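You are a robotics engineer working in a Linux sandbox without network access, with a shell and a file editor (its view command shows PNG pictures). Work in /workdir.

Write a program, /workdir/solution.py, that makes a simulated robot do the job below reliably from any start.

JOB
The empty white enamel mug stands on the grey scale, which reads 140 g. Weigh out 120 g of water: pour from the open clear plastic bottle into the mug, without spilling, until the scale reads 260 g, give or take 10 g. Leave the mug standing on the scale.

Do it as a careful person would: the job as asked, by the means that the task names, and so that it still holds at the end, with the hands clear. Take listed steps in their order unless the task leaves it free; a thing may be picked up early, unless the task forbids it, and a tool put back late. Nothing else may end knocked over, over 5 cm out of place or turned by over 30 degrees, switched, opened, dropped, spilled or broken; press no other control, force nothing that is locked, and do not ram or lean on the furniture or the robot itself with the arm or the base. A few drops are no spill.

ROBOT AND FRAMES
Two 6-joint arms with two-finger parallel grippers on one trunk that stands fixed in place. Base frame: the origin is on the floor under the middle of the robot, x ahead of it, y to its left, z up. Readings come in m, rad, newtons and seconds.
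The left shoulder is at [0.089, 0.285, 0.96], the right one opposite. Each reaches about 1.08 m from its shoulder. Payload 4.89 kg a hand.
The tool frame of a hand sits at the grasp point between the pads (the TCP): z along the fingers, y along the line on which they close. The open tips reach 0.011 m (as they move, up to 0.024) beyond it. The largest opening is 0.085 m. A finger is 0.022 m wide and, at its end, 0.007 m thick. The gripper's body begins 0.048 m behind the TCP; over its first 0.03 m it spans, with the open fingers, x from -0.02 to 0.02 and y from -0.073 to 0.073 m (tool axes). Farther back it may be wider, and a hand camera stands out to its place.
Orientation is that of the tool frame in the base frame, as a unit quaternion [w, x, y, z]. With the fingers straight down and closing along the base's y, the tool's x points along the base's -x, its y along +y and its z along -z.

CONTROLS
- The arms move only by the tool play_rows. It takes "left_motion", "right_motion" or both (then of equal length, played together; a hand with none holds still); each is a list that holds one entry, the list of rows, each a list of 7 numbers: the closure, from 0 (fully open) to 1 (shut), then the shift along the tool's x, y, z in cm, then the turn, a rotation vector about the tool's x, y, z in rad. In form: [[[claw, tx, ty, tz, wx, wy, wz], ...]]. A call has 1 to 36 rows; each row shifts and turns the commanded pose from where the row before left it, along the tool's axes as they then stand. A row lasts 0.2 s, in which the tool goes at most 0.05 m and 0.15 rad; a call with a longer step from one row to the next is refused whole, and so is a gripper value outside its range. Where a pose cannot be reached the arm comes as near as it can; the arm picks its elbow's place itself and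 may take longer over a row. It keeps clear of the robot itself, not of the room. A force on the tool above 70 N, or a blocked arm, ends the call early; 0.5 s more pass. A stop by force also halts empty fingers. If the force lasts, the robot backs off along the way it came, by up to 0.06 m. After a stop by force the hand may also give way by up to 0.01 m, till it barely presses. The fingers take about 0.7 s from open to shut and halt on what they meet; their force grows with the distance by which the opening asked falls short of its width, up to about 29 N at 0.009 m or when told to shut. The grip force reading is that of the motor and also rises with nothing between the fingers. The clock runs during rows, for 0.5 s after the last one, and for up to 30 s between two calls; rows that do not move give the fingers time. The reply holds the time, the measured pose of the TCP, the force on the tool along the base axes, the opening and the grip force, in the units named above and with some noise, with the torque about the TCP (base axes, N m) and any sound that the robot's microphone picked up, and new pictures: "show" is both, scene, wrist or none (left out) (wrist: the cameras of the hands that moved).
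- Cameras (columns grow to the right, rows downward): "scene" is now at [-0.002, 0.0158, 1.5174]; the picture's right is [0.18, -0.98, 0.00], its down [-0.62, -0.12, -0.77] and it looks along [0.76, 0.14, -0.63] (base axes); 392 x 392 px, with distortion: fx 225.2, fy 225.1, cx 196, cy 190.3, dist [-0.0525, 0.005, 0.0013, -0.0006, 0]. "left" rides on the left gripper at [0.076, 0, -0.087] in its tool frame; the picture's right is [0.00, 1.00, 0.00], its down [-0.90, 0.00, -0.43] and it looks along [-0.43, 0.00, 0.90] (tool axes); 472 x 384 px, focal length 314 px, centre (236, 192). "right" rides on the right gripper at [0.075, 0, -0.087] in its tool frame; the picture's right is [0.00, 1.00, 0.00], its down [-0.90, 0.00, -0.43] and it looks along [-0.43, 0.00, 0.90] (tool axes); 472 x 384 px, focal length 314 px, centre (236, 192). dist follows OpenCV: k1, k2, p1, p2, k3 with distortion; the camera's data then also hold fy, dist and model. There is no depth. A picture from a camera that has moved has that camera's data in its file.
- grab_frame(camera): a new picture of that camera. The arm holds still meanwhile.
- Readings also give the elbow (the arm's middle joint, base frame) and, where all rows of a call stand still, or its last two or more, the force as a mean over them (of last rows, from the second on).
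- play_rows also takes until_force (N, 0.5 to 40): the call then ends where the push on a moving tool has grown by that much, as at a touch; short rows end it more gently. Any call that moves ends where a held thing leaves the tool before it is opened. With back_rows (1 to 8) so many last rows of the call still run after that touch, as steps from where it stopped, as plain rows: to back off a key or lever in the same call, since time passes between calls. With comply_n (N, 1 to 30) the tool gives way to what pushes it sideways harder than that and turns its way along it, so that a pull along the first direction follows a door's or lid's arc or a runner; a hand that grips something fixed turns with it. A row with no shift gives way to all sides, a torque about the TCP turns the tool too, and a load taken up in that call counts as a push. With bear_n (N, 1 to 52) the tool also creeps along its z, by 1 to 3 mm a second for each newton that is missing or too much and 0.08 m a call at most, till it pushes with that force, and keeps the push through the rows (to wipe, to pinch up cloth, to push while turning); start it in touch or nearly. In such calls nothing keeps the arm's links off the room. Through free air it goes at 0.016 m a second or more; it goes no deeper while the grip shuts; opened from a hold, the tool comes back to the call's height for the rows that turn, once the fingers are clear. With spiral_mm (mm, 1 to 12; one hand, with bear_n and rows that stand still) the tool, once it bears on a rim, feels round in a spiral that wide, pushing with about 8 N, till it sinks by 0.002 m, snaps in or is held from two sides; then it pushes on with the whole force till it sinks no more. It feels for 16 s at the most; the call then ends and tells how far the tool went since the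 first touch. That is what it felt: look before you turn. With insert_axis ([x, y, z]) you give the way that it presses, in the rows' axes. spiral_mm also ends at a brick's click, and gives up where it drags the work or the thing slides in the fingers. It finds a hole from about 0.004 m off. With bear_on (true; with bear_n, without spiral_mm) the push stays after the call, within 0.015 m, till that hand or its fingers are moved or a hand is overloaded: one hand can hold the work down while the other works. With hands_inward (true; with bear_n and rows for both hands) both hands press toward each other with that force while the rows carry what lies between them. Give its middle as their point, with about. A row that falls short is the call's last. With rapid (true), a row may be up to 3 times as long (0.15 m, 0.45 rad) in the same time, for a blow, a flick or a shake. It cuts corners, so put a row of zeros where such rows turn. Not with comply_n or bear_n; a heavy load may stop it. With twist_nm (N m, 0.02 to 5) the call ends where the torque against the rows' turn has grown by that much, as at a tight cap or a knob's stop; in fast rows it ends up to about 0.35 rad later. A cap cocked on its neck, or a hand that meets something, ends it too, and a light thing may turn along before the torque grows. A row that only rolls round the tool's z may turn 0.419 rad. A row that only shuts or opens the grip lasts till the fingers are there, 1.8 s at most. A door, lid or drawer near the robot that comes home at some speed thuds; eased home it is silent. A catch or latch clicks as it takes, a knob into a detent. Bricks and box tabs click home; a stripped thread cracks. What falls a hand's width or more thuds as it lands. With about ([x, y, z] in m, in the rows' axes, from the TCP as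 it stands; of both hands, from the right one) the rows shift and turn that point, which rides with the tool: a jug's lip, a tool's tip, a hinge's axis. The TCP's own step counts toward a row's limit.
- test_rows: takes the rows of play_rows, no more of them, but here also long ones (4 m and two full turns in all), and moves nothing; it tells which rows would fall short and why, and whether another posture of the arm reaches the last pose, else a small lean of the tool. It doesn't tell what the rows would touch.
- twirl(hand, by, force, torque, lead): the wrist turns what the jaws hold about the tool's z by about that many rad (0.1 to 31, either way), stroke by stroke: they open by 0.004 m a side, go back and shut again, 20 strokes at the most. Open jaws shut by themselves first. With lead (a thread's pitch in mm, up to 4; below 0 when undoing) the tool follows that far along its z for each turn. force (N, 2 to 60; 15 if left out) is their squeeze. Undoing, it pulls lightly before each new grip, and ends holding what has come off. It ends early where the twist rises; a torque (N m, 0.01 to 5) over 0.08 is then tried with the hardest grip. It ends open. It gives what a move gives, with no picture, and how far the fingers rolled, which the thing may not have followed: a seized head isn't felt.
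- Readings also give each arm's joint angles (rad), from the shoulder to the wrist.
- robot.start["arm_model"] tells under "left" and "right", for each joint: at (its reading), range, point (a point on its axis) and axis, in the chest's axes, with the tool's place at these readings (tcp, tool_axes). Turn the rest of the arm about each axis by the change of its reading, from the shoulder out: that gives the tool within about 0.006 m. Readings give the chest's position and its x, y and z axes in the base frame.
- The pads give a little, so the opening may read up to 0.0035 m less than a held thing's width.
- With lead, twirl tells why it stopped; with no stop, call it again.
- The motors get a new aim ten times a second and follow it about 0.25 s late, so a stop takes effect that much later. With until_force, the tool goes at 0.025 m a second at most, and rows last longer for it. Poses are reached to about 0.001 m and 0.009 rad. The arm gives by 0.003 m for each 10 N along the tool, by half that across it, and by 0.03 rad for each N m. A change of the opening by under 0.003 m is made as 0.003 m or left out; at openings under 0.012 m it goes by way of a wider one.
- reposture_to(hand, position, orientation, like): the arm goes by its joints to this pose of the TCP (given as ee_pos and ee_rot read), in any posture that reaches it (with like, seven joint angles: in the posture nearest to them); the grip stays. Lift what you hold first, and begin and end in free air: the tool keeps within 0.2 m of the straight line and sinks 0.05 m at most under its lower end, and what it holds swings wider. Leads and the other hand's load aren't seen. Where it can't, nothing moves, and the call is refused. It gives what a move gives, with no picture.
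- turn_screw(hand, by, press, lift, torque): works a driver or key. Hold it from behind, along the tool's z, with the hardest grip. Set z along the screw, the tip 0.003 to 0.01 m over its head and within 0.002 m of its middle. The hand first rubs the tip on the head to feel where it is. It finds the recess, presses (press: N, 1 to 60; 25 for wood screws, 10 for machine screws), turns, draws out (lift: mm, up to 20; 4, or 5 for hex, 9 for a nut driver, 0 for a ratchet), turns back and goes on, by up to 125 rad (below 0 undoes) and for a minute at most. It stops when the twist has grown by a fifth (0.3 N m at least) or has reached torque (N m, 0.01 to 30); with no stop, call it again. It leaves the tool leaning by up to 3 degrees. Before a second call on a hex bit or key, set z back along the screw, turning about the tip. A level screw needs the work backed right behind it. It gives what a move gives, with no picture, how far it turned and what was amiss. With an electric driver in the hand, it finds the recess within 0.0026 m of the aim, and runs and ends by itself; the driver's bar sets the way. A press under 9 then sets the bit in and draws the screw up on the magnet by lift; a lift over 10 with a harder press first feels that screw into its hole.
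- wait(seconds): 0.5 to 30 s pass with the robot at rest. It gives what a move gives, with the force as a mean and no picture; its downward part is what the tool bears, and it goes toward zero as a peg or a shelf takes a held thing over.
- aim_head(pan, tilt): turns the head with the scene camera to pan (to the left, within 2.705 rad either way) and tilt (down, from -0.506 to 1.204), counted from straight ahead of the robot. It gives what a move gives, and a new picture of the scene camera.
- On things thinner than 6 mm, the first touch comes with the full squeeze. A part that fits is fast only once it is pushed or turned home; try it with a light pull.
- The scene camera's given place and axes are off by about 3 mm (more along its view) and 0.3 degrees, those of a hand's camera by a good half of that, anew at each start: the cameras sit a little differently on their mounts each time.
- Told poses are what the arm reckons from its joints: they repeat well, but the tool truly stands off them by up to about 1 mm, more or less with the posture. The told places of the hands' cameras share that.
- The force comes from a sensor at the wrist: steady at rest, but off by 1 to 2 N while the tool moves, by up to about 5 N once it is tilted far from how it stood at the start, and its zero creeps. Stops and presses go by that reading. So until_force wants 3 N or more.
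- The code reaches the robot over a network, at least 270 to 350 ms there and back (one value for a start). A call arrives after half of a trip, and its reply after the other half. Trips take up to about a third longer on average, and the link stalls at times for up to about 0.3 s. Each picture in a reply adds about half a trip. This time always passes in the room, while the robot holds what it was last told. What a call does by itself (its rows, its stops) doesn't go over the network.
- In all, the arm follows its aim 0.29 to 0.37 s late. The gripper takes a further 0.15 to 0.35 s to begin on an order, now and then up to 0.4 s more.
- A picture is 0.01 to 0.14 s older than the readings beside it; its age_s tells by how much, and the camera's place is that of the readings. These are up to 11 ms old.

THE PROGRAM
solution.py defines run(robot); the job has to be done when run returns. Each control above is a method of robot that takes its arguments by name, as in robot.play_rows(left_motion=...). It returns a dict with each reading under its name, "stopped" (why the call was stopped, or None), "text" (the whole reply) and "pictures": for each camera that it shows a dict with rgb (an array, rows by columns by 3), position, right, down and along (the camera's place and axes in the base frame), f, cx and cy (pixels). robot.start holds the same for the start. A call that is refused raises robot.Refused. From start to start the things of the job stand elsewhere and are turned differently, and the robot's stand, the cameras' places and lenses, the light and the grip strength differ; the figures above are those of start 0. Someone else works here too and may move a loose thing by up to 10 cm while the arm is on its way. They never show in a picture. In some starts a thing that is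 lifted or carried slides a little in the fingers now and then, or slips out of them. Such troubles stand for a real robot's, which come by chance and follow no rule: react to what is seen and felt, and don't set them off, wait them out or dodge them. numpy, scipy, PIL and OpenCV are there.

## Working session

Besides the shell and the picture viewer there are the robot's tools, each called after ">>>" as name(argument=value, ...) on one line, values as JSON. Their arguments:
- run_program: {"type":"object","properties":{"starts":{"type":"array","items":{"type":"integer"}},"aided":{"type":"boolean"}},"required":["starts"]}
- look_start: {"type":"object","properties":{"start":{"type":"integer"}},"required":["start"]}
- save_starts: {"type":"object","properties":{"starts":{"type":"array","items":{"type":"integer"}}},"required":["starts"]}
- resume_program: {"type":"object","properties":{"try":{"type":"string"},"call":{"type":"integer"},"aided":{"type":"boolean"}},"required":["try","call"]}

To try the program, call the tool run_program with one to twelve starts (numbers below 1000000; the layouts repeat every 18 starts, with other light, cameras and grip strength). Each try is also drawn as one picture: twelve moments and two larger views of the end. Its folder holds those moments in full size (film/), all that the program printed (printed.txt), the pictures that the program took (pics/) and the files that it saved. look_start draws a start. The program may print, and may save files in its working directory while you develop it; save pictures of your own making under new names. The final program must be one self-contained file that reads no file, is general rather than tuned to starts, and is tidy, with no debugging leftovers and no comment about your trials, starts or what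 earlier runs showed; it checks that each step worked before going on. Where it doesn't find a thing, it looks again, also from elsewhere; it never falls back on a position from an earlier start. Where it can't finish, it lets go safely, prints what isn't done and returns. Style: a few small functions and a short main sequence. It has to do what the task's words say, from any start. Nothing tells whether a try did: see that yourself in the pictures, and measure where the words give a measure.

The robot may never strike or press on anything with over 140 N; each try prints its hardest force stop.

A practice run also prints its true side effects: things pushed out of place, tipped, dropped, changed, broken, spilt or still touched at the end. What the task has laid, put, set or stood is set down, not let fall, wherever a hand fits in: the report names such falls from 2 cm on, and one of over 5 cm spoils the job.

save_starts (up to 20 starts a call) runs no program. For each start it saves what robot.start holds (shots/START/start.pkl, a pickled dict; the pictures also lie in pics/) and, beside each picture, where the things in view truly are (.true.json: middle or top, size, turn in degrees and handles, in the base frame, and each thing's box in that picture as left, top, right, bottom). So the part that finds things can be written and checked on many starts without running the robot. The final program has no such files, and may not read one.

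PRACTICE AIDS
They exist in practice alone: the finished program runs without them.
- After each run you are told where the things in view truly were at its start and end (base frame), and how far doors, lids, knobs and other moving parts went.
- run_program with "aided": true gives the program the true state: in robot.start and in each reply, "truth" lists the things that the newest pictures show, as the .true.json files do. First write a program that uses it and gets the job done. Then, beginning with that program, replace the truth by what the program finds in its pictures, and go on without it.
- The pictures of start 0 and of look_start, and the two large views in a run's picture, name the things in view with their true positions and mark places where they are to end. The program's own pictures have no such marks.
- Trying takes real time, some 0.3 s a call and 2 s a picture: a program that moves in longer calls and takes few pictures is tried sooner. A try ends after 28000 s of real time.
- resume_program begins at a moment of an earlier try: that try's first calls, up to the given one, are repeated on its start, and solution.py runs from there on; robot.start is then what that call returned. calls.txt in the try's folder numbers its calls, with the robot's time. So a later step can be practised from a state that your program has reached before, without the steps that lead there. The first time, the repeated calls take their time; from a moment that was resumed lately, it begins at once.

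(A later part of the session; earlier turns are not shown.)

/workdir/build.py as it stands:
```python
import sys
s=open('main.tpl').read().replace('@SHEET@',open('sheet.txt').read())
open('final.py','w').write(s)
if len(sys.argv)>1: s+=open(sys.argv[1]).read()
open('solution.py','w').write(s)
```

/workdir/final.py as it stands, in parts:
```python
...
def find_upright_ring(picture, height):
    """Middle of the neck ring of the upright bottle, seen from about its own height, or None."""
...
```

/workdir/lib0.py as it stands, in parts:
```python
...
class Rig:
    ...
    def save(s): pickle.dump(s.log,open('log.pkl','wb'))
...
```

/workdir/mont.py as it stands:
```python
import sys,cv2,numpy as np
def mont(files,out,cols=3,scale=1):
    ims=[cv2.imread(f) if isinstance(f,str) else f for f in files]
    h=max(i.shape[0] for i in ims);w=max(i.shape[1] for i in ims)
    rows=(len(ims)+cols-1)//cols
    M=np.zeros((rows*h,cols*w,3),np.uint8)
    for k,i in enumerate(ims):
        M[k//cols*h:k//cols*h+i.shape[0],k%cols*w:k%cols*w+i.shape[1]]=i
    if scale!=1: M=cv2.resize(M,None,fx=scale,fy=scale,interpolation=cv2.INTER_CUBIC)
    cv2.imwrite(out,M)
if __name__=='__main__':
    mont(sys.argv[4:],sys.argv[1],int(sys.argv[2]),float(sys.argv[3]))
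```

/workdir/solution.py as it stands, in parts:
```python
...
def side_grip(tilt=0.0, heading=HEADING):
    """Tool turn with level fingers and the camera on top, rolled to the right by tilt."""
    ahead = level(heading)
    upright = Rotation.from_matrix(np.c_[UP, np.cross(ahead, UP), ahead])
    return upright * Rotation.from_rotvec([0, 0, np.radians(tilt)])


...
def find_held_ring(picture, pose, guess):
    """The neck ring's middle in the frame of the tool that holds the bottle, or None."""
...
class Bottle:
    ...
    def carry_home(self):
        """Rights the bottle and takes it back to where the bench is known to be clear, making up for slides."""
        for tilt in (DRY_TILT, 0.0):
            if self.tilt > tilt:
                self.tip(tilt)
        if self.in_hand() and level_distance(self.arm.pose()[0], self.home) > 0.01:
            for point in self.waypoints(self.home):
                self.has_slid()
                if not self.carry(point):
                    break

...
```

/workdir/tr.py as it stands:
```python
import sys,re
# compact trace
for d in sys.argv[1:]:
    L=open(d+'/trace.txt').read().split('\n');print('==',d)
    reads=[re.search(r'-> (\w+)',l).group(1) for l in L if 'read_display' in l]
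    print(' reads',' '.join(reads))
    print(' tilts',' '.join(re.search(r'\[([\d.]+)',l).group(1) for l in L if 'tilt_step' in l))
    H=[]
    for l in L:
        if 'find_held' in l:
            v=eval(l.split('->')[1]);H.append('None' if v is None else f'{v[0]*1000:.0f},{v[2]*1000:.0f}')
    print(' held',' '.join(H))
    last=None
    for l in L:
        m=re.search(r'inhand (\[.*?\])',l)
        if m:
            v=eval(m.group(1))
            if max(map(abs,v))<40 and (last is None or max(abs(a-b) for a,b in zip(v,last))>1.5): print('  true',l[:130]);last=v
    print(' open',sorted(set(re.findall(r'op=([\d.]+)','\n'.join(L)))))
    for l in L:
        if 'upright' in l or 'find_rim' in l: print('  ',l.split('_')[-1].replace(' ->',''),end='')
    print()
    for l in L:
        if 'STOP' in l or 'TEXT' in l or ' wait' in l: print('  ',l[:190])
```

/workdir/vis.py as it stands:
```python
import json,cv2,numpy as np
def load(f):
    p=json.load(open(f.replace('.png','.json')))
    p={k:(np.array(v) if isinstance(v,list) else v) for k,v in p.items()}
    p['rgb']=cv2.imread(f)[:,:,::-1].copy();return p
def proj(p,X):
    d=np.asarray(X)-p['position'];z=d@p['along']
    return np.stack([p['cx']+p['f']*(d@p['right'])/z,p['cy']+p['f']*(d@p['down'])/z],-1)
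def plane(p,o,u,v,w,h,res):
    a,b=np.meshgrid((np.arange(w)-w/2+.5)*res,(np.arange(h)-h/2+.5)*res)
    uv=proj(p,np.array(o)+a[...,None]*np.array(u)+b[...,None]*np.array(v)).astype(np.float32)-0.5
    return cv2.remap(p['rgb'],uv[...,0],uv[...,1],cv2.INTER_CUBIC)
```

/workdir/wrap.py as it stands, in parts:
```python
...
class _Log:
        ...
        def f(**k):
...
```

>>> run_program(starts=[2001,2038,2075,2112,2149,2186,2223,2260,2297,2334,2371,2408], aided=true)

```text
start 2001: the program ran to its end; ended at 127 s after 102 calls; force stops 0; side effects: none; picture: runs/014_start2001/film.png
truly, at the start (base frame, m): water bottle middle [0.994, 0.225, 0.816], turned -70.0 degrees; enamel mug middle [0.933, -0.23, 0.768], turned -90.0 degrees
truly, at the end (base frame, m): water bottle middle [0.995, 0.224, 0.816], turned -69.0 degrees; enamel mug middle [0.933, -0.23, 0.768], turned -90.0 degrees; lid middle [0.9, 0.23, 0.716], turned -90.0 degrees; copper lead snip middle [0.821, 0.032, 0.712], turned 0.0 degrees; long flat screwdriver middle [1.096, 0.32, 0.726], turned 85.0 degrees; long bolt middle [0.916, -0.013, 0.714], turned 132.0 degrees; scrap scale tare button middle [0.829, -0.27, 0.729], slid to -0.0 (shut 0.0, open 0.002); scrap scale middle [0.915, -0.215, 0.719], turned -90.0 degrees; copper lead snip middle [0.851, -0.049, 0.712], turned -70.0 degrees; finished copper bundle middle [0.9, -0.41, 0.737], turned -105.0 degrees; copper bin middle [0.92, -0.405, 0.752], turned -90.0 degrees; finished copper bundle middle [0.985, -0.4, 0.737], turned -80.0 degrees; spring clip middle [1.213, 0.208, 0.726], turned -60.0 degrees
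truly, parts that move: scrap scale tare button slides from 0 (shut) to 2 (open) mm: -0 at the start, -0 to -0 on the way, -0 at the end; pliers handle turns from 0 (shut) to 32 (open) degrees: 0 at the start, 0 to 0 on the way, 0 at the end
Done: the scale reads 261 g.

start 2038: the program ran to its end; ended at 119 s after 96 calls; force stops 0; side effects: none; picture: runs/014_start2038/film.png
truly, at the start (base frame, m): water bottle middle [0.931, 0.195, 0.816], turned 86.0 degrees; enamel mug middle [0.933, -0.18, 0.768], turned -90.0 degrees
truly, at the end (base frame, m): water bottle middle [0.931, 0.193, 0.816], turned 86.0 degrees; enamel mug middle [0.933, -0.18, 0.768], turned -90.0 degrees; lid middle [0.9, 0.28, 0.716], turned -90.0 degrees; copper lead snip middle [0.821, 0.082, 0.712], turned 0.0 degrees; long bolt middle [0.916, 0.037, 0.714], turned 132.0 degrees; copper lead snip middle [0.851, 0.001, 0.712], turned -70.0 degrees; long flat screwdriver middle [1.096, 0.37, 0.726], turned 85.0 degrees; scrap scale tare button middle [0.829, -0.22, 0.729], slid to -0.0 (shut 0.0, open 0.002); scrap scale middle [0.915, -0.165, 0.719], turned -90.0 degrees; finished copper bundle middle [0.9, -0.36, 0.737], turned -105.0 degrees; copper bin middle [0.92, -0.355, 0.752], turned -90.0 degrees; finished copper bundle middle [0.985, -0.35, 0.737], turned -80.0 degrees; spring clip middle [1.213, 0.258, 0.726], turned -60.0 degrees
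truly, parts that move: scrap scale tare button slides from 0 (shut) to 2 (open) mm: -0 at the start, -0 to -0 on the way, -0 at the end; pliers handle turns from 0 (shut) to 32 (open) degrees: 0 at the start, 0 to 0 on the way, 0 at the end
Done: the scale reads 260 g.

start 2075: the program ran to its end; ended at 120 s after 100 calls; force stops 0; side effects: none; picture: runs/014_start2075/film.png
truly, at the start (base frame, m): water bottle middle [0.832, 0.253, 0.816], turned 87.0 degrees; enamel mug middle [0.833, -0.13, 0.768], turned -90.0 degrees; scrap scale tare button middle [0.729, -0.17, 0.729], slid to -0.0 (shut 0.0, open 0.002)
truly, at the end (base frame, m): water bottle middle [0.832, 0.253, 0.816], turned 88.0 degrees; enamel mug middle [0.833, -0.13, 0.768], turned -90.0 degrees; lid middle [0.8, 0.33, 0.716], turned -90.0 degrees; copper lead snip middle [0.721, 0.132, 0.712], turned 0.0 degrees; long bolt middle [0.816, 0.088, 0.714], turned 132.0 degrees; copper lead snip middle [0.751, 0.051, 0.712], turned -70.0 degrees; long flat screwdriver middle [0.996, 0.42, 0.726], turned 85.0 degrees; scrap scale tare button middle [0.729, -0.17, 0.729], slid to -0.0 (shut 0.0, open 0.002); scrap scale middle [0.815, -0.115, 0.719], turned -90.0 degrees; finished copper bundle middle [0.8, -0.31, 0.737], turned -105.0 degrees; copper bin middle [0.82, -0.305, 0.752], turned -90.0 degrees; finished copper bundle middle [0.885, -0.3, 0.737], turned -80.0 degrees; spring clip middle [1.113, 0.308, 0.726], turned -60.0 degrees
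truly, parts that move: scrap scale tare button slides from 0 (shut) to 2 (open) mm: -0 at the start, -0 to -0 on the way, -0 at the end; pliers handle turns from 0 (shut) to 32 (open) degrees: 0 at the start, 0 to 0 on the way, 0 at the end
Done: the scale reads 258 g.

start 2112: the program ran to its end; ended at 130 s after 102 calls; force stops 0; side effects: none; picture: runs/014_start2112/film.png
truly, at the start (base frame, m): water bottle middle [0.929, 0.205, 0.816], turned 110.0 degrees; enamel mug middle [0.883, -0.23, 0.768], turned -90.0 degrees; scrap scale tare button middle [0.779, -0.27, 0.729], slid to -0.0 (shut 0.0, open 0.002)
truly, at the end (base frame, m): water bottle middle [0.931, 0.207, 0.816], turned 111.0 degrees; enamel mug middle [0.883, -0.23, 0.768], turned -90.0 degrees; lid middle [0.85, 0.23, 0.716], turned -90.0 degrees; copper lead snip middle [0.771, 0.032, 0.712], turned 0.0 degrees; long flat screwdriver middle [1.046, 0.32, 0.726], turned 85.0 degrees; long bolt middle [0.866, -0.012, 0.714], turned 132.0 degrees; copper wire ball middle [0.771, 0.537, 0.728], turned -62.0 degrees; copper lead snip middle [0.801, -0.049, 0.712], turned -70.0 degrees; scrap scale tare button middle [0.779, -0.27, 0.729], slid to -0.0 (shut 0.0, open 0.002); scrap scale middle [0.865, -0.215, 0.719], turned -90.0 degrees; finished copper bundle middle [0.85, -0.41, 0.737], turned -105.0 degrees; copper bin middle [0.87, -0.405, 0.752], turned -90.0 degrees; finished copper bundle middle [0.935, -0.4, 0.737], turned -80.0 degrees; spring clip middle [1.163, 0.208, 0.726], turned -60.0 degrees
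truly, parts that move: scrap scale tare button slides from 0 (shut) to 2 (open) mm: -0 at the start, -0 to -0 on the way, -0 at the end; pliers handle turns from 0 (shut) to 32 (open) degrees: 0 at the start, 0 to 0 on the way, 0 at the end
Done: the scale reads 258 g.

start 2149: the program ran to its end; ended at 281 s after 205 calls; force stops 0; side effects: none; picture: runs/014_start2149/film.png
truly, at the start (base frame, m): water bottle middle [0.957, 0.241, 0.816], turned 9.0 degrees; enamel mug middle [0.883, -0.18, 0.768], turned -90.0 degrees; scrap scale tare button middle [0.779, -0.22, 0.729], slid to -0.0 (shut 0.0, open 0.002)
truly, at the end (base frame, m): water bottle middle [0.961, 0.241, 0.816], turned 1.0 degrees; enamel mug middle [0.883, -0.18, 0.768], turned -90.0 degrees; lid middle [0.85, 0.28, 0.716], turned -90.0 degrees; copper lead snip middle [0.771, 0.082, 0.712], turned 0.0 degrees; long flat screwdriver middle [1.046, 0.37, 0.726], turned 85.0 degrees; long bolt middle [0.866, 0.038, 0.714], turned 132.0 degrees; copper lead snip middle [0.801, 0.001, 0.712], turned -70.0 degrees; copper wire ball middle [0.771, 0.587, 0.728], turned -62.0 degrees; scrap scale tare button middle [0.779, -0.22, 0.729], slid to -0.0 (shut 0.0, open 0.002); scrap scale middle [0.865, -0.165, 0.719], turned -90.0 degrees; finished copper bundle middle [0.85, -0.36, 0.737], turned -105.0 degrees; copper bin middle [0.87, -0.355, 0.752], turned -90.0 degrees; spring clip middle [1.163, 0.258, 0.726], turned -60.0 degrees; finished copper bundle middle [0.935, -0.35, 0.737], turned -80.0 degrees; copper wire middle [0.907, 0.643, 0.771]; plain winding frame middle [0.85, 0.681, 0.791], turned -53.0 degrees
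truly, parts that move: scrap scale tare button slides from 0 (shut) to 2 (open) mm: -0 at the start, -0 to -0 on the way, -0 at the end; pliers handle turns from 0 (shut) to 32 (open) degrees: 0 at the start, 0 to 0 on the way, 0 at the end
Done: the scale reads 260 g.

start 2186: the program ran to its end; ended at 130 s after 101 calls; force stops 0; side effects: none; picture: runs/014_start2186/film.png
truly, at the start (base frame, m): water bottle middle [0.857, 0.182, 0.816], turned 116.0 degrees; enamel mug middle [0.933, -0.18, 0.768], turned -90.0 degrees; lid middle [0.9, 0.28, 0.716], turned -90.0 degrees
truly, at the end (base frame, m): water bottle middle [0.857, 0.179, 0.816], turned 115.0 degrees; enamel mug middle [0.933, -0.18, 0.768], turned -90.0 degrees; copper lead snip middle [0.821, 0.082, 0.712], turned 0.0 degrees; lid middle [0.9, 0.28, 0.716], turned -90.0 degrees; copper lead snip middle [0.851, 0.001, 0.712], turned -70.0 degrees; long bolt middle [0.916, 0.037, 0.714], turned 132.0 degrees; scrap scale tare button middle [0.829, -0.22, 0.729], slid to -0.0 (shut 0.0, open 0.002); scrap scale middle [0.915, -0.165, 0.719], turned -90.0 degrees; finished copper bundle middle [0.9, -0.36, 0.737], turned -105.0 degrees; copper bin middle [0.92, -0.355, 0.752], turned -90.0 degrees; finished copper bundle middle [0.985, -0.35, 0.737], turned -80.0 degrees; long flat screwdriver middle [1.096, 0.37, 0.726], turned 85.0 degrees
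truly, parts that move: scrap scale tare button slides from 0 (shut) to 2 (open) mm: -0 at the start, -0 to -0 on the way, -0 at the end; pliers handle turns from 0 (shut) to 32 (open) degrees: 0 at the start, 0 to 0 on the way, 0 at the end
Done: the scale reads 260 g.

start 2223: the program ran to its end; ended at 137 s after 106 calls; force stops 0; side effects: none; picture: runs/014_start2223/film.png
truly, at the start (base frame, m): water bottle middle [0.766, 0.273, 0.816], turned -75.0 degrees; enamel mug middle [0.883, -0.23, 0.768], turned -90.0 degrees
truly, at the end (base frame, m): water bottle middle [0.766, 0.273, 0.816], turned -79.0 degrees; enamel mug middle [0.883, -0.23, 0.768], turned -90.0 degrees; lid middle [0.85, 0.23, 0.716], turned -90.0 degrees; copper wire ball middle [0.771, 0.537, 0.728], turned -62.0 degrees; scrap scale tare button middle [0.779, -0.27, 0.729], slid to -0.0 (shut 0.0, open 0.002); copper lead snip middle [0.771, 0.032, 0.712], turned 0.0 degrees; scrap scale middle [0.865, -0.215, 0.719], turned -90.0 degrees; finished copper bundle middle [0.85, -0.41, 0.737], turned -105.0 degrees; copper bin middle [0.87, -0.405, 0.752], turned -90.0 degrees; finished copper bundle middle [0.935, -0.4, 0.737], turned -80.0 degrees; copper lead snip middle [0.801, -0.049, 0.712], turned -70.0 degrees; plain winding frame middle [0.85, 0.631, 0.791], turned -53.0 degrees; long bolt middle [0.866, -0.012, 0.714], turned 132.0 degrees; nearly stripped stator middle [0.883, 0.656, 0.791], turned -53.0 degrees; long flat screwdriver middle [1.046, 0.32, 0.726], turned 85.0 degrees
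truly, parts that move: scrap scale tare button slides from 0 (shut) to 2 (open) mm: -0 at the start, -0 to -0 on the way, -0 at the end; pliers handle turns from 0 (shut) to 32 (open) degrees: 0 at the start, 0 to 0 on the way, 0 at the end
Done: the scale reads 258 g.

start 2260: the program ran to its end; ended at 115 s after 94 calls; force stops 0; side effects: none; picture: runs/014_start2260/film.png
truly, at the start (base frame, m): water bottle middle [0.793, 0.151, 0.816], turned 35.0 degrees; enamel mug middle [0.883, -0.18, 0.768], turned -90.0 degrees; scrap scale tare button middle [0.779, -0.22, 0.729], slid to -0.0 (shut 0.0, open 0.002)
truly, at the end (base frame, m): water bottle middle [0.793, 0.15, 0.816], turned 34.0 degrees; enamel mug middle [0.883, -0.18, 0.768], turned -90.0 degrees; copper lead snip middle [0.771, 0.082, 0.712], turned 0.0 degrees; lid middle [0.85, 0.28, 0.716], turned -90.0 degrees; copper lead snip middle [0.801, 0.001, 0.712], turned -70.0 degrees; long bolt middle [0.866, 0.038, 0.714], turned 132.0 degrees; scrap scale tare button middle [0.779, -0.22, 0.729], slid to -0.0 (shut 0.0, open 0.002); scrap scale middle [0.865, -0.165, 0.719], turned -90.0 degrees; finished copper bundle middle [0.85, -0.36, 0.737], turned -105.0 degrees; copper bin middle [0.87, -0.355, 0.752], turned -90.0 degrees; finished copper bundle middle [0.935, -0.35, 0.737], turned -80.0 degrees; long flat screwdriver middle [1.046, 0.37, 0.726], turned 85.0 degrees; copper wire ball middle [0.771, 0.587, 0.728], turned -62.0 degrees
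truly, parts that move: scrap scale tare button slides from 0 (shut) to 2 (open) mm: -0 at the start, -0 to -0 on the way, -0 at the end; pliers handle turns from 0 (shut) to 32 (open) degrees: 0 at the start, 0 to 0 on the way, 0 at the end
Done: the scale reads 260 g.

start 2297: the program ran to its end; ended at 140 s after 106 calls; force stops 0; side effects: none; picture: runs/014_start2297/film.png
truly, at the start (base frame, m): water bottle middle [0.876, 0.322, 0.816], turned -154.0 degrees; enamel mug middle [0.933, -0.23, 0.768], turned -90.0 degrees; copper wire ball middle [0.821, 0.537, 0.728], turned -62.0 degrees
truly, at the end (base frame, m): water bottle middle [0.876, 0.322, 0.816], turned -154.0 degrees; enamel mug middle [0.933, -0.23, 0.768], turned -90.0 degrees; copper wire ball middle [0.821, 0.537, 0.728], turned -62.0 degrees; lid middle [0.9, 0.23, 0.716], turned -90.0 degrees; scrap scale tare button middle [0.829, -0.27, 0.729], slid to -0.0 (shut 0.0, open 0.002); plain winding frame middle [0.9, 0.631, 0.791], turned -53.0 degrees; scrap scale middle [0.915, -0.215, 0.719], turned -90.0 degrees; copper lead snip middle [0.821, 0.032, 0.712], turned 0.0 degrees; nearly stripped stator middle [0.933, 0.656, 0.791], turned -53.0 degrees; finished copper bundle middle [0.9, -0.41, 0.737], turned -105.0 degrees; copper bin middle [0.92, -0.405, 0.752], turned -90.0 degrees; finished copper bundle middle [0.985, -0.4, 0.737], turned -80.0 degrees; terminal winding frame middle [0.966, 0.681, 0.792], turned -53.0 degrees; copper lead snip middle [0.851, -0.049, 0.712], turned -70.0 degrees; long flat screwdriver middle [1.096, 0.32, 0.726], turned 85.0 degrees; long bolt middle [0.916, -0.012, 0.714], turned 132.0 degrees
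truly, parts that move: scrap scale tare button slides from 0 (shut) to 2 (open) mm: -0 at the start, -0 to -0 on the way, -0 at the end; pliers handle turns from 0 (shut) to 32 (open) degrees: 0 at the start, 0 to 0 on the way, 0 at the end
Done: the scale reads 259 g.

start 2334: the program ran to its end; ended at 130 s after 100 calls; force stops 0; side effects: none; picture: runs/014_start2334/film.png
truly, at the start (base frame, m): water bottle middle [1.008, 0.052, 0.816], turned -137.0 degrees; enamel mug middle [0.883, -0.23, 0.768], turned -90.0 degrees; copper lead snip middle [0.771, 0.032, 0.712], turned 0.0 degrees
truly, at the end (base frame, m): water bottle middle [1.009, 0.052, 0.816], turned -136.0 degrees; enamel mug middle [0.883, -0.23, 0.768], turned -90.0 degrees; long bolt middle [0.866, -0.012, 0.714], turned 132.0 degrees; copper lead snip middle [0.771, 0.032, 0.712], turned 0.0 degrees; copper lead snip middle [0.801, -0.049, 0.712], turned -70.0 degrees; long flat screwdriver middle [1.046, 0.32, 0.726], turned 85.0 degrees; scrap scale tare button middle [0.779, -0.27, 0.729], slid to -0.0 (shut 0.0, open 0.002); scrap scale middle [0.865, -0.215, 0.719], turned -90.0 degrees; spring clip middle [1.163, 0.208, 0.726], turned -60.0 degrees; finished copper bundle middle [0.85, -0.41, 0.737], turned -105.0 degrees; copper bin middle [0.87, -0.405, 0.752], turned -90.0 degrees; pliers handle middle [1.119, -0.162, 0.721], turned to 0.0 degrees (shut 0.0, open 32.0); finished copper bundle middle [0.935, -0.4, 0.737], turned -80.0 degrees; combination pliers middle [1.165, -0.172, 0.72], turned -138.0 degrees
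truly, parts that move: scrap scale tare button slides from 0 (shut) to 2 (open) mm: -0 at the start, -0 to -0 on the way, -0 at the end; pliers handle turns from 0 (shut) to 32 (open) degrees: 0 at the start, 0 to 0 on the way, 0 at the end
Done: the scale reads 260 g.

start 2371: the program ran to its end; ended at 127 s after 102 calls; force stops 0; side effects: none; picture: runs/014_start2371/film.png
truly, at the start (base frame, m): water bottle middle [0.978, 0.121, 0.816], turned 53.0 degrees; enamel mug middle [0.883, -0.18, 0.768], turned -90.0 degrees; scrap scale tare button middle [0.779, -0.22, 0.729], slid to -0.0 (shut 0.0, open 0.002); finished copper bundle middle [0.85, -0.36, 0.737], turned -105.0 degrees; copper bin middle [0.87, -0.355, 0.752], turned -90.0 degrees
truly, at the end (base frame, m): water bottle middle [0.978, 0.122, 0.816], turned 54.0 degrees; enamel mug middle [0.883, -0.18, 0.768], turned -90.0 degrees; copper lead snip middle [0.771, 0.082, 0.712], turned 0.0 degrees; lid middle [0.85, 0.28, 0.716], turned -90.0 degrees; long bolt middle [0.866, 0.038, 0.714], turned 132.0 degrees; copper lead snip middle [0.801, 0.001, 0.712], turned -70.0 degrees; long flat screwdriver middle [1.046, 0.37, 0.726], turned 85.0 degrees; scrap scale tare button middle [0.779, -0.22, 0.729], slid to -0.0 (shut 0.0, open 0.002); scrap scale middle [0.865, -0.165, 0.719], turned -90.0 degrees; spring clip middle [1.163, 0.258, 0.726], turned -60.0 degrees; finished copper bundle middle [0.85, -0.36, 0.737], turned -105.0 degrees; copper bin middle [0.87, -0.355, 0.752], turned -90.0 degrees; finished copper bundle middle [0.935, -0.35, 0.737], turned -80.0 degrees; pliers handle middle [1.119, -0.112, 0.721], turned to 0.0 degrees (shut 0.0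, open 32.0); copper wire ball middle [0.771, 0.587, 0.728], turned -62.0 degrees
truly, parts that move: scrap scale tare button slides from 0 (shut) to 2 (open) mm: -0 at the start, -0 to -0 on the way, -0 at the end; pliers handle turns from 0 (shut) to 32 (open) degrees: 0 at the start, 0 to 0 on the way, 0 at the end
Done: the scale reads 259 g.

start 2408: the program ran to its end; ended at 130 s after 104 calls; force stops 0; side effects: none; picture: runs/014_start2408/film.png
truly, at the start (base frame, m): water bottle middle [1.002, 0.045, 0.816], turned 106.0 degrees; enamel mug middle [0.833, -0.23, 0.768], turned -90.0 degrees; scrap scale tare button middle [0.729, -0.27, 0.729], slid to -0.0 (shut 0.0, open 0.002); scrap scale middle [0.815, -0.215, 0.719], turned -90.0 degrees; finished copper bundle middle [0.8, -0.41, 0.737], turned -105.0 degrees; copper bin middle [0.82, -0.405, 0.752], turned -90.0 degrees; finished copper bundle middle [0.885, -0.4, 0.737], turned -80.0 degrees; copper lead snip middle [0.751, -0.049, 0.712], turned -70.0 degrees; copper lead snip middle [0.721, 0.032, 0.712], turned 0.0 degrees
truly, at the end (base frame, m): water bottle middle [1.003, 0.044, 0.816], turned 105.0 degrees; enamel mug middle [0.833, -0.23, 0.768], turned -90.0 degrees; long bolt middle [0.816, -0.012, 0.714], turned 132.0 degrees; copper lead snip middle [0.721, 0.032, 0.712], turned 0.0 degrees; lid middle [0.8, 0.23, 0.716], turned -90.0 degrees; copper lead snip middle [0.751, -0.049, 0.712], turned -70.0 degrees; long flat screwdriver middle [0.996, 0.32, 0.726], turned 85.0 degrees; spring clip middle [1.113, 0.208, 0.726], turned -60.0 degrees; scrap scale middle [0.815, -0.215, 0.719], turned -90.0 degrees; scrap scale tare button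 middle [0.729, -0.27, 0.729], slid to -0.0 (shut 0.0, open 0.002); pliers handle middle [1.069, -0.162, 0.721], turned to 0.0 degrees (shut 0.0, open 32.0); finished copper bundle middle [0.8, -0.41, 0.737], turned -105.0 degrees; copper bin middle [0.82, -0.405, 0.752], turned -90.0 degrees; finished copper bundle middle [0.885, -0.4, 0.737], turned -80.0 degrees; combination pliers middle [1.115, -0.172, 0.72], turned -138.0 degrees
truly, parts that move: scrap scale tare button slides from 0 (shut) to 2 (open) mm: -0 at the start, -0 to -0 on the way, -0 at the end; pliers handle turns from 0 (shut) to 32 (open) degrees: 0 at the start, 0 to 0 on the way, 0 at the end
Done: the scale reads 259 g.
```

```bash
cd /workdir && python3 tr2.py runs/014* | cut -c1-420; python3 tr.py runs/014_start2149 | grep "reads\|tilts\|held" | sed 's/\(140 \)\+/140.. /' | cut -c1-500
```

```text
014_start2001 tilt [79.0] 84.5 None 0 0 end 215 224 231 238 245 252 258 261 | #22:[21,0,-1]t0
014_start2038 tilt [79.0] 84.1 None 0 0 end 207 215 223 233 247 253 258 260 | #22:[20,0,-3]t0
014_start2075 tilt [79.0] 83.8 None 0 0 end 203 211 220 229 236 245 253 258 | #22:[21,0,-1]t0
014_start2112 tilt [79.0] 84.2 None 0 0 end 216 224 233 241 249 253 256 258 | #22:[20,0,1]t0
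014_start2149 tilt [79.0] 84.3 None 0 0 end 206 214 221 230 240 250 256 260 | #22:[19,0,1]t0 #24:[-14,0,-1]t1 #46:[18,-1,1]t0 #48:[-9,0,0]t4 #73:[20,0,0]t0 #75:[-12,-1,0]t4 #126:[19,0,1]t0 #196:[13,-1,-1]t3
014_start2186 tilt [77.7] 83.7 None 0 0 end 212 221 230 237 244 250 256 260 | #22:[18,0,4]t0
014_start2223 tilt [79.0] 84.7 None 0 0 end 204 213 220 228 236 244 253 258 | #22:[18,0,-2]t0
014_start2260 tilt [79.0] 84.4 None 0 0 end 203 213 222 231 239 248 255 260 | #22:[20,0,-1]t0
014_start2297 tilt [79.0] 84.1 None 0 0 end 207 218 225 234 241 249 256 259 | #22:[21,0,-2]t0
014_start2334 tilt [79.0] 84.2 None 0 0 end 225 235 243 248 249 251 258 260 | #22:[19,-1,-1]t0
014_start2371 tilt [77.7] 84.0 None 0 0 end 241 247 252 255 256 257 259 259 | #22:[21,0,-3]t0
014_start2408 tilt [79.0] 84.2 None 0 0 end 241 248 253 254 256 257 258 259 | #22:[21,0,1]t0
 reads 140.. 143 154 162 169 178 188 197 206 214 221 230 240 250 256 260
 tilts 60.0 63.0 66.0 69.0 72.0 74.4 76.2 77.7 79.0 79.8 80.2 80.7 81.2 81.7 82.1 82.5 82.9 83.4 83.9 84.2 84.3
 held 77,-6 106,1 107,1 107,1 107,1 109,0 109,0 109,0 110,0 110,0 110,0 110,0 110,0 110,-1 110,0 110,0 110,0 110,-1 110,-1 110,0 110,0 110,0
```

```bash
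cd /workdir && grep -v "read_display\|tilt_step" runs/014_start2149/trace.txt | sed 's/ mug .*//; s/STOP.*/STOP/' | awk '($1>=19&&$1<=27)||($1>=44&&$1<=50)||($1>=71&&$1<=92){print;p=1;next} /^ /{if(p)print;next} {p=0}' | cut -c1-130; python3 - <<'E'
import pickle
L=pickle.load(open('/workdir/runs/014_start2149/log.pkl','rb'))
print([(i+1,l[1]['left_gripper_force']) for i,l in enumerate(L) if l[0]=='play_rows' and i in(20,22,44,46,71,73,124,126)])
E
```

```text
19 play_rows L t=29.2 L=[0.9573, 0.2422, 0.7975] F=[-2.5, 0.6, -1.8] op=0.0851
20 wait  t=30.7 L=[0.9572, 0.2421, 0.7975] F=[-2.41, 0.35, -1.85] op=0.0851
21 play_rows L t=33.0 L=[0.9571, 0.2418, 0.7976] F=[-2.62, 0.49, -1.88] op=0.06
22 grab_frame right bottle [0.958, 0.242, 0.817] yaw 9.0 tilt 0 inhand [19.0, -0.0, 1.0]
23 play_rows L t=36.1 L=[0.9575, 0.2418, 0.8421] F=[-2.3, 0.7, -5.9] op=0.0584
24 grab_frame left bottle [0.957, 0.242, 0.828] yaw 1.0 tilt 1 inhand [-14.0, -0.0, -1.0]
      find_upright_ring -> [0.96, 0.2428, 0.922]
25 play_rows L t=38.5 L=[0.9579, 0.2418, 0.8309] F=[-2.3, 0.3, -4.7] op=0.0584 STOP
26 play_rows L t=39.9 L=[0.9576, 0.2417, 0.8309] F=[-2.5, 0.5, -4.3] op=0.0584 STOP
27 play_rows L t=41.4 L=[0.9576, 0.2416, 0.8311] F=[-2.67, 0.46, -2.76] op=0.0851
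44 wait  t=65.2 L=[0.9584, 0.2437, 0.7976] F=[-2.76, 0.51, -1.55] op=0.0851
45 play_rows L t=67.7 L=[0.9584, 0.2435, 0.7976] F=[-2.77, 0.38, -1.53] op=0.0584
46 grab_frame right bottle [0.96, 0.244, 0.816] yaw 2.0 tilt 0 inhand [18.0, -1.0, 1.0]
47 play_rows L t=70.8 L=[0.9587, 0.2436, 0.842] F=[-2.4, 0.2, -6.2] op=0.0584
48 grab_frame left bottle [0.959, 0.244, 0.833] yaw 1.0 tilt 4 inhand [-9.0, -0.0, 0.0]
      find_upright_ring -> [0.9564, 0.2454, 0.9251]
49 play_rows L t=73.4 L=[0.9592, 0.2438, 0.8273] F=[-2.3, 0.1, -5.9] op=0.0584 STOP
50 play_rows L t=74.8 L=[0.9593, 0.2438, 0.8273] F=[-2.3, 0.2, -4.9] op=0.0584 STOP
71 wait  t=104.1 L=[0.9666, 0.2449, 0.7964] F=[-2.83, 0.0, -2.23] op=0.0851
72 play_rows L t=106.5 L=[0.9665, 0.2449, 0.7965] F=[-3.06, -0.13, -2.02] op=0.0584
73 grab_frame right bottle [0.967, 0.245, 0.816] yaw 2.0 tilt 0 inhand [20.0, -0.0, 0.0]
74 play_rows L t=109.5 L=[0.9662, 0.2453, 0.8426] F=[-2.6, 0.0, -7.0] op=0.0584
75 grab_frame left bottle [0.966, 0.246, 0.831] yaw 1.0 tilt 4 inhand [-12.0, -1.0, -0.0]
      find_upright_ring -> [1.2769, 0.2327, 0.9293]
76 wait  t=111.5 L=[0.9662, 0.2453, 0.8426] F=[-2.76, -0.22, -6.67] op=0.0584
77 grab_frame right bottle [0.966, 0.246, 0.831] yaw 1.0 tilt 4 inhand [-12.0, -1.0, -0.0]
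78 play_rows L t=114.6 L=[0.9497, 0.1511, 0.8427] F=[-2.6, 0.7, -6.2] op=0.0584
79 grab_frame left bottle [0.95, 0.152, 0.831] yaw 1.0 tilt 4 inhand [-12.0, -1.0, 0.0]
      find_upright_ring -> [1.2733, 0.1362, 0.932]
80 wait  t=116.5 L=[0.9497, 0.1511, 0.8427] F=[-2.81, 0.3, -6.3] op=0.0584
81 grab_frame right bottle [0.95, 0.152, 0.831] yaw 1.0 tilt 4 inhand [-12.0, -1.0, 0.0]
82 play_rows L t=119.6 L=[0.9328, 0.0581, 0.8428] F=[-2.8, 0.1, -5.9] op=0.0584
83 grab_frame left bottle [0.933, 0.059, 0.832] yaw 1.0 tilt 4 inhand [-11.0, -1.0, -0.0]
      find_upright_ring -> [1.2569, 0.0444, 0.9305]
84 wait  t=121.5 L=[0.9329, 0.0582, 0.8429] F=[-3.0, 0.29, -6.07] op=0.0584
85 grab_frame right bottle [0.933, 0.059, 0.832] yaw 1.0 tilt 4 inhand [-11.0, -1.0, -0.0]
86 play_rows L t=124.6 L=[0.9166, -0.0358, 0.8419] F=[-2.3, 0.3, -6.3] op=0.0584
87 grab_frame left bottle [0.917, -0.035, 0.831] yaw 1.0 tilt 4 inhand [-11.0, -1.0, 0.0]
      find_upright_ring -> [1.2549, -0.0531, 0.9309]
88 wait  t=126.5 L=[0.9167, -0.0357, 0.8419] F=[-2.67, -0.11, -6.28] op=0.0584
89 grab_frame right bottle [0.917, -0.035, 0.831] yaw 1.0 tilt 4 inhand [-11.0, -1.0, 0.0]
90 play_rows L t=131.4 L=[0.9145, -0.0414, 0.824] F=[-2.8, 0.1, -6.0] op=0.0584
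91 grab_frame right bottle [0.917, -0.032, 0.818] yaw -10.0 tilt 60 inhand [-11.0, 0.0, 0.0]
      find_held_ring -> [0.077, 0.0, -0.006]
92 play_rows L t=134.9 L=[0.9143, -0.072, 0.8406] F=[-3.2, -0.3, -6.3] op=0.0584
[(21, 32.9), (23, 31.6), (45, 32.9), (47, 31.9), (72, 32.3), (74, 32.2), (125, 33.0), (127, 32.4)]
```

```bash
cd /workdir && python3 - <<'E'
import glob,json,numpy as np
from mont import mont
fs=sorted(glob.glob('runs/014_start2149/pics/*_left.png'))
sel=[f for f in fs if abs(json.load(open(f[:-3]+'json'))['position'][2]-0.918)<0.003][:3]
print(sel)
from PIL import Image
ims=[Image.open(f).crop((120,0,360,130)).resize((480,260)) for f in sel]
W=Image.new('RGB',(480*len(ims),260))
for i,m in enumerate(ims): W.paste(m,(480*i,0))
W.save('v/r.png')
E
```

```text
['runs/014_start2149/pics/030_left.png', 'runs/014_start2149/pics/059_left.png', 'runs/014_start2149/pics/093_left.png']
```

View /workdir/v/r.png

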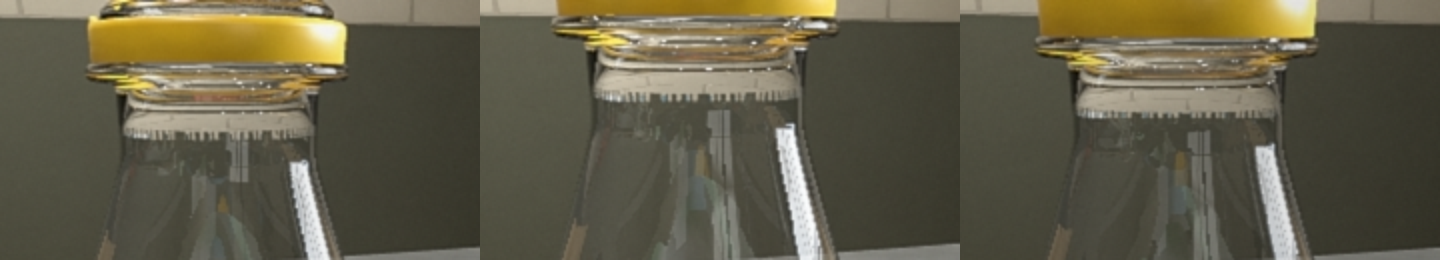

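```bash
cd /workdir && cp final.py old_final.py && python3 - <<'E'
s=open('main.tpl').read()
a='    return cv2.morphologyEx(yellowness, cv2.MORPH_TOPHAT, np.ones((31, 31)))'
assert a in s
s=s.replace(a,'    return cv2.morphologyEx(yellowness, cv2.MORPH_TOPHAT, np.ones((31, 31)), borderValue=0)')
s=s.replace('for attempt in range(8):','for attempt in range(12):')
open('main.tpl','w').write(s)
E
python3 build.py wrap.py && python3 - <<'E'
import glob,numpy as np,final as N,old_final as O
from vis import load
n=0;diff=0
for f in sorted(glob.glob('runs/00[6-9]*/pics/*_left.png')+glob.glob('runs/01*/pics/*_left.png')):
    if '000_left' in f: continue
    p=load(f);h=p['position'][2]-0.076+0.07;n+=1
    a,b=O.find_upright_ring(p,h),N.find_upright_ring(p,h)
    if (a is None)!=(b is None) or (a is not None and np.linalg.norm(a-b)>0.002):
        rel=lambda r:None if r is None else (round(float(np.linalg.norm((r-p['position'])[:2]))-0.087,3),round(float(r[2]-p['position'][2]+0.076),3))
        diff+=1
        if diff<25: print(f[5:],rel(a),rel(b))
print(n,diff)
E
```

```text
014_start2149/pics/093_left.png (0.31, 0.088) (-0.002, 0.083)
014_start2149/pics/098_left.png (0.323, 0.091) (-0.002, 0.083)
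014_start2149/pics/102_left.png (0.323, 0.089) (-0.002, 0.083)
014_start2149/pics/107_left.png (0.338, 0.09) (-0.001, 0.083)
014_start2149/pics/116_left.png (0.354, 0.088) (-0.001, 0.083)
014_start2149/pics/118_left.png (0.309, 0.088) (-0.001, 0.083)
014_start2149/pics/120_left.png (0.338, 0.091) (-0.002, 0.083)
014_start2149/pics/123_left.png (0.323, 0.091) (-0.001, 0.083)
884 8
```

```bash
cd /workdir && python3 - <<'E'
import glob,pickle,numpy as np,final as N,old_final as O
from vis import load
from scipy.spatial.transform import Rotation as R
n=0;worst=0;none=0
for d in sorted(glob.glob('runs/009*')+glob.glob('runs/014*')):
    L=pickle.load(open(d+'/log.pkl','rb'));fs=sorted(f for f in glob.glob(d+'/pics/*_right.png') if '000_' not in f)
    k=-1;last=None;seen=0
    for name,r,pics in L:
        if 'left_ee_pos' in r: last=r
        if 'right' in pics:
            k+=1
            pose=(np.array(last['left_ee_pos']),R.from_quat(np.roll(last['left_ee_rot'],-1)))
            t=np.degrees((N.side_grip().inv()*pose[1]).magnitude())
            if 55<t<100 and last['left_opening']<0.07 and (t<64 or k%6==0):
                p=load(fs[k]);g=np.array([0.112,0,0]);a,b=O.find_held_ring(p,pose,g),N.find_held_ring(p,pose,g);n+=1
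                if a is None or b is None: none+=1;print(d,k,a,b)
                else: worst=max(worst,np.linalg.norm(a-b))
print(n,none,worst)
E
python3 build.py && python3 -c "import solution" && md5sum solution.py && awk 'length>121' solution.py | wc -l; grep -n "#" solution.py | cut -c1-140
```

```text
105 0 0
d49afd60bb22eb0fe69080f4a10003cd  solution.py
0
16:ENOUGH = TARGET - TOLERANCE + 3    # a settled reading under this is topped up
18:# Sizes of the things.
23:# The grasp from the side.
24:HEADING = -0.25               # direction of the fingers, in rad from straight ahead
26:HOVER, LIFT = 0.042, 0.045    # heights of the hand over the grasp, to see the ring and to carry
27:MAX_SLIDE = 0.02              # a bottle that has shifted farther in the fingers is taken anew
30:# The lip's way as the bottle tilts: tilt, distance short of the mug's middle, height over its rim.
35:# Places for the right camera while pouring, and what it aims at, from the middle of the rim.
39:# The display's type, 0 to 9 and g. Each character is a square of GLYPH_STEP, with ink from . (none) to 9 (full).
74:# ---------------------------------------------------------------- geometry
136:# ---------------------------------------------------------------- seeing the mug and the bottle
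216:# ---------------------------------------------------------------- reading the scale
282:# ---------------------------------------------------------------- moving
350:# ---------------------------------------------------------------- the scale, watched by the right hand
395:# ---------------------------------------------------------------- the bottle, handled by the left hand
400:        self.home = None        # where its neck ring stood at first
401:        self.held = None        # its neck ring in the tool's frame
402:        self.unloaded = None    # the upward force reading without its weight
403:        self.rim = None         # the rim that it is poured over
538:# ---------------------------------------------------------------- the job
```

```bash
cd /workdir && sed -i 's/level_distance(self.arm.pose()\[0\], self.home) > 0.01:/level_distance(self.arm.pose()[0], self.home) > 0.025:/' main.tpl && python3 build.py && python3 -c "import solution" && grep -c "0.025:" solution.py && md5sum solution.py
```

```text
2
1a0294ad3f568972921dc000abf2ec0d  solution.py
```

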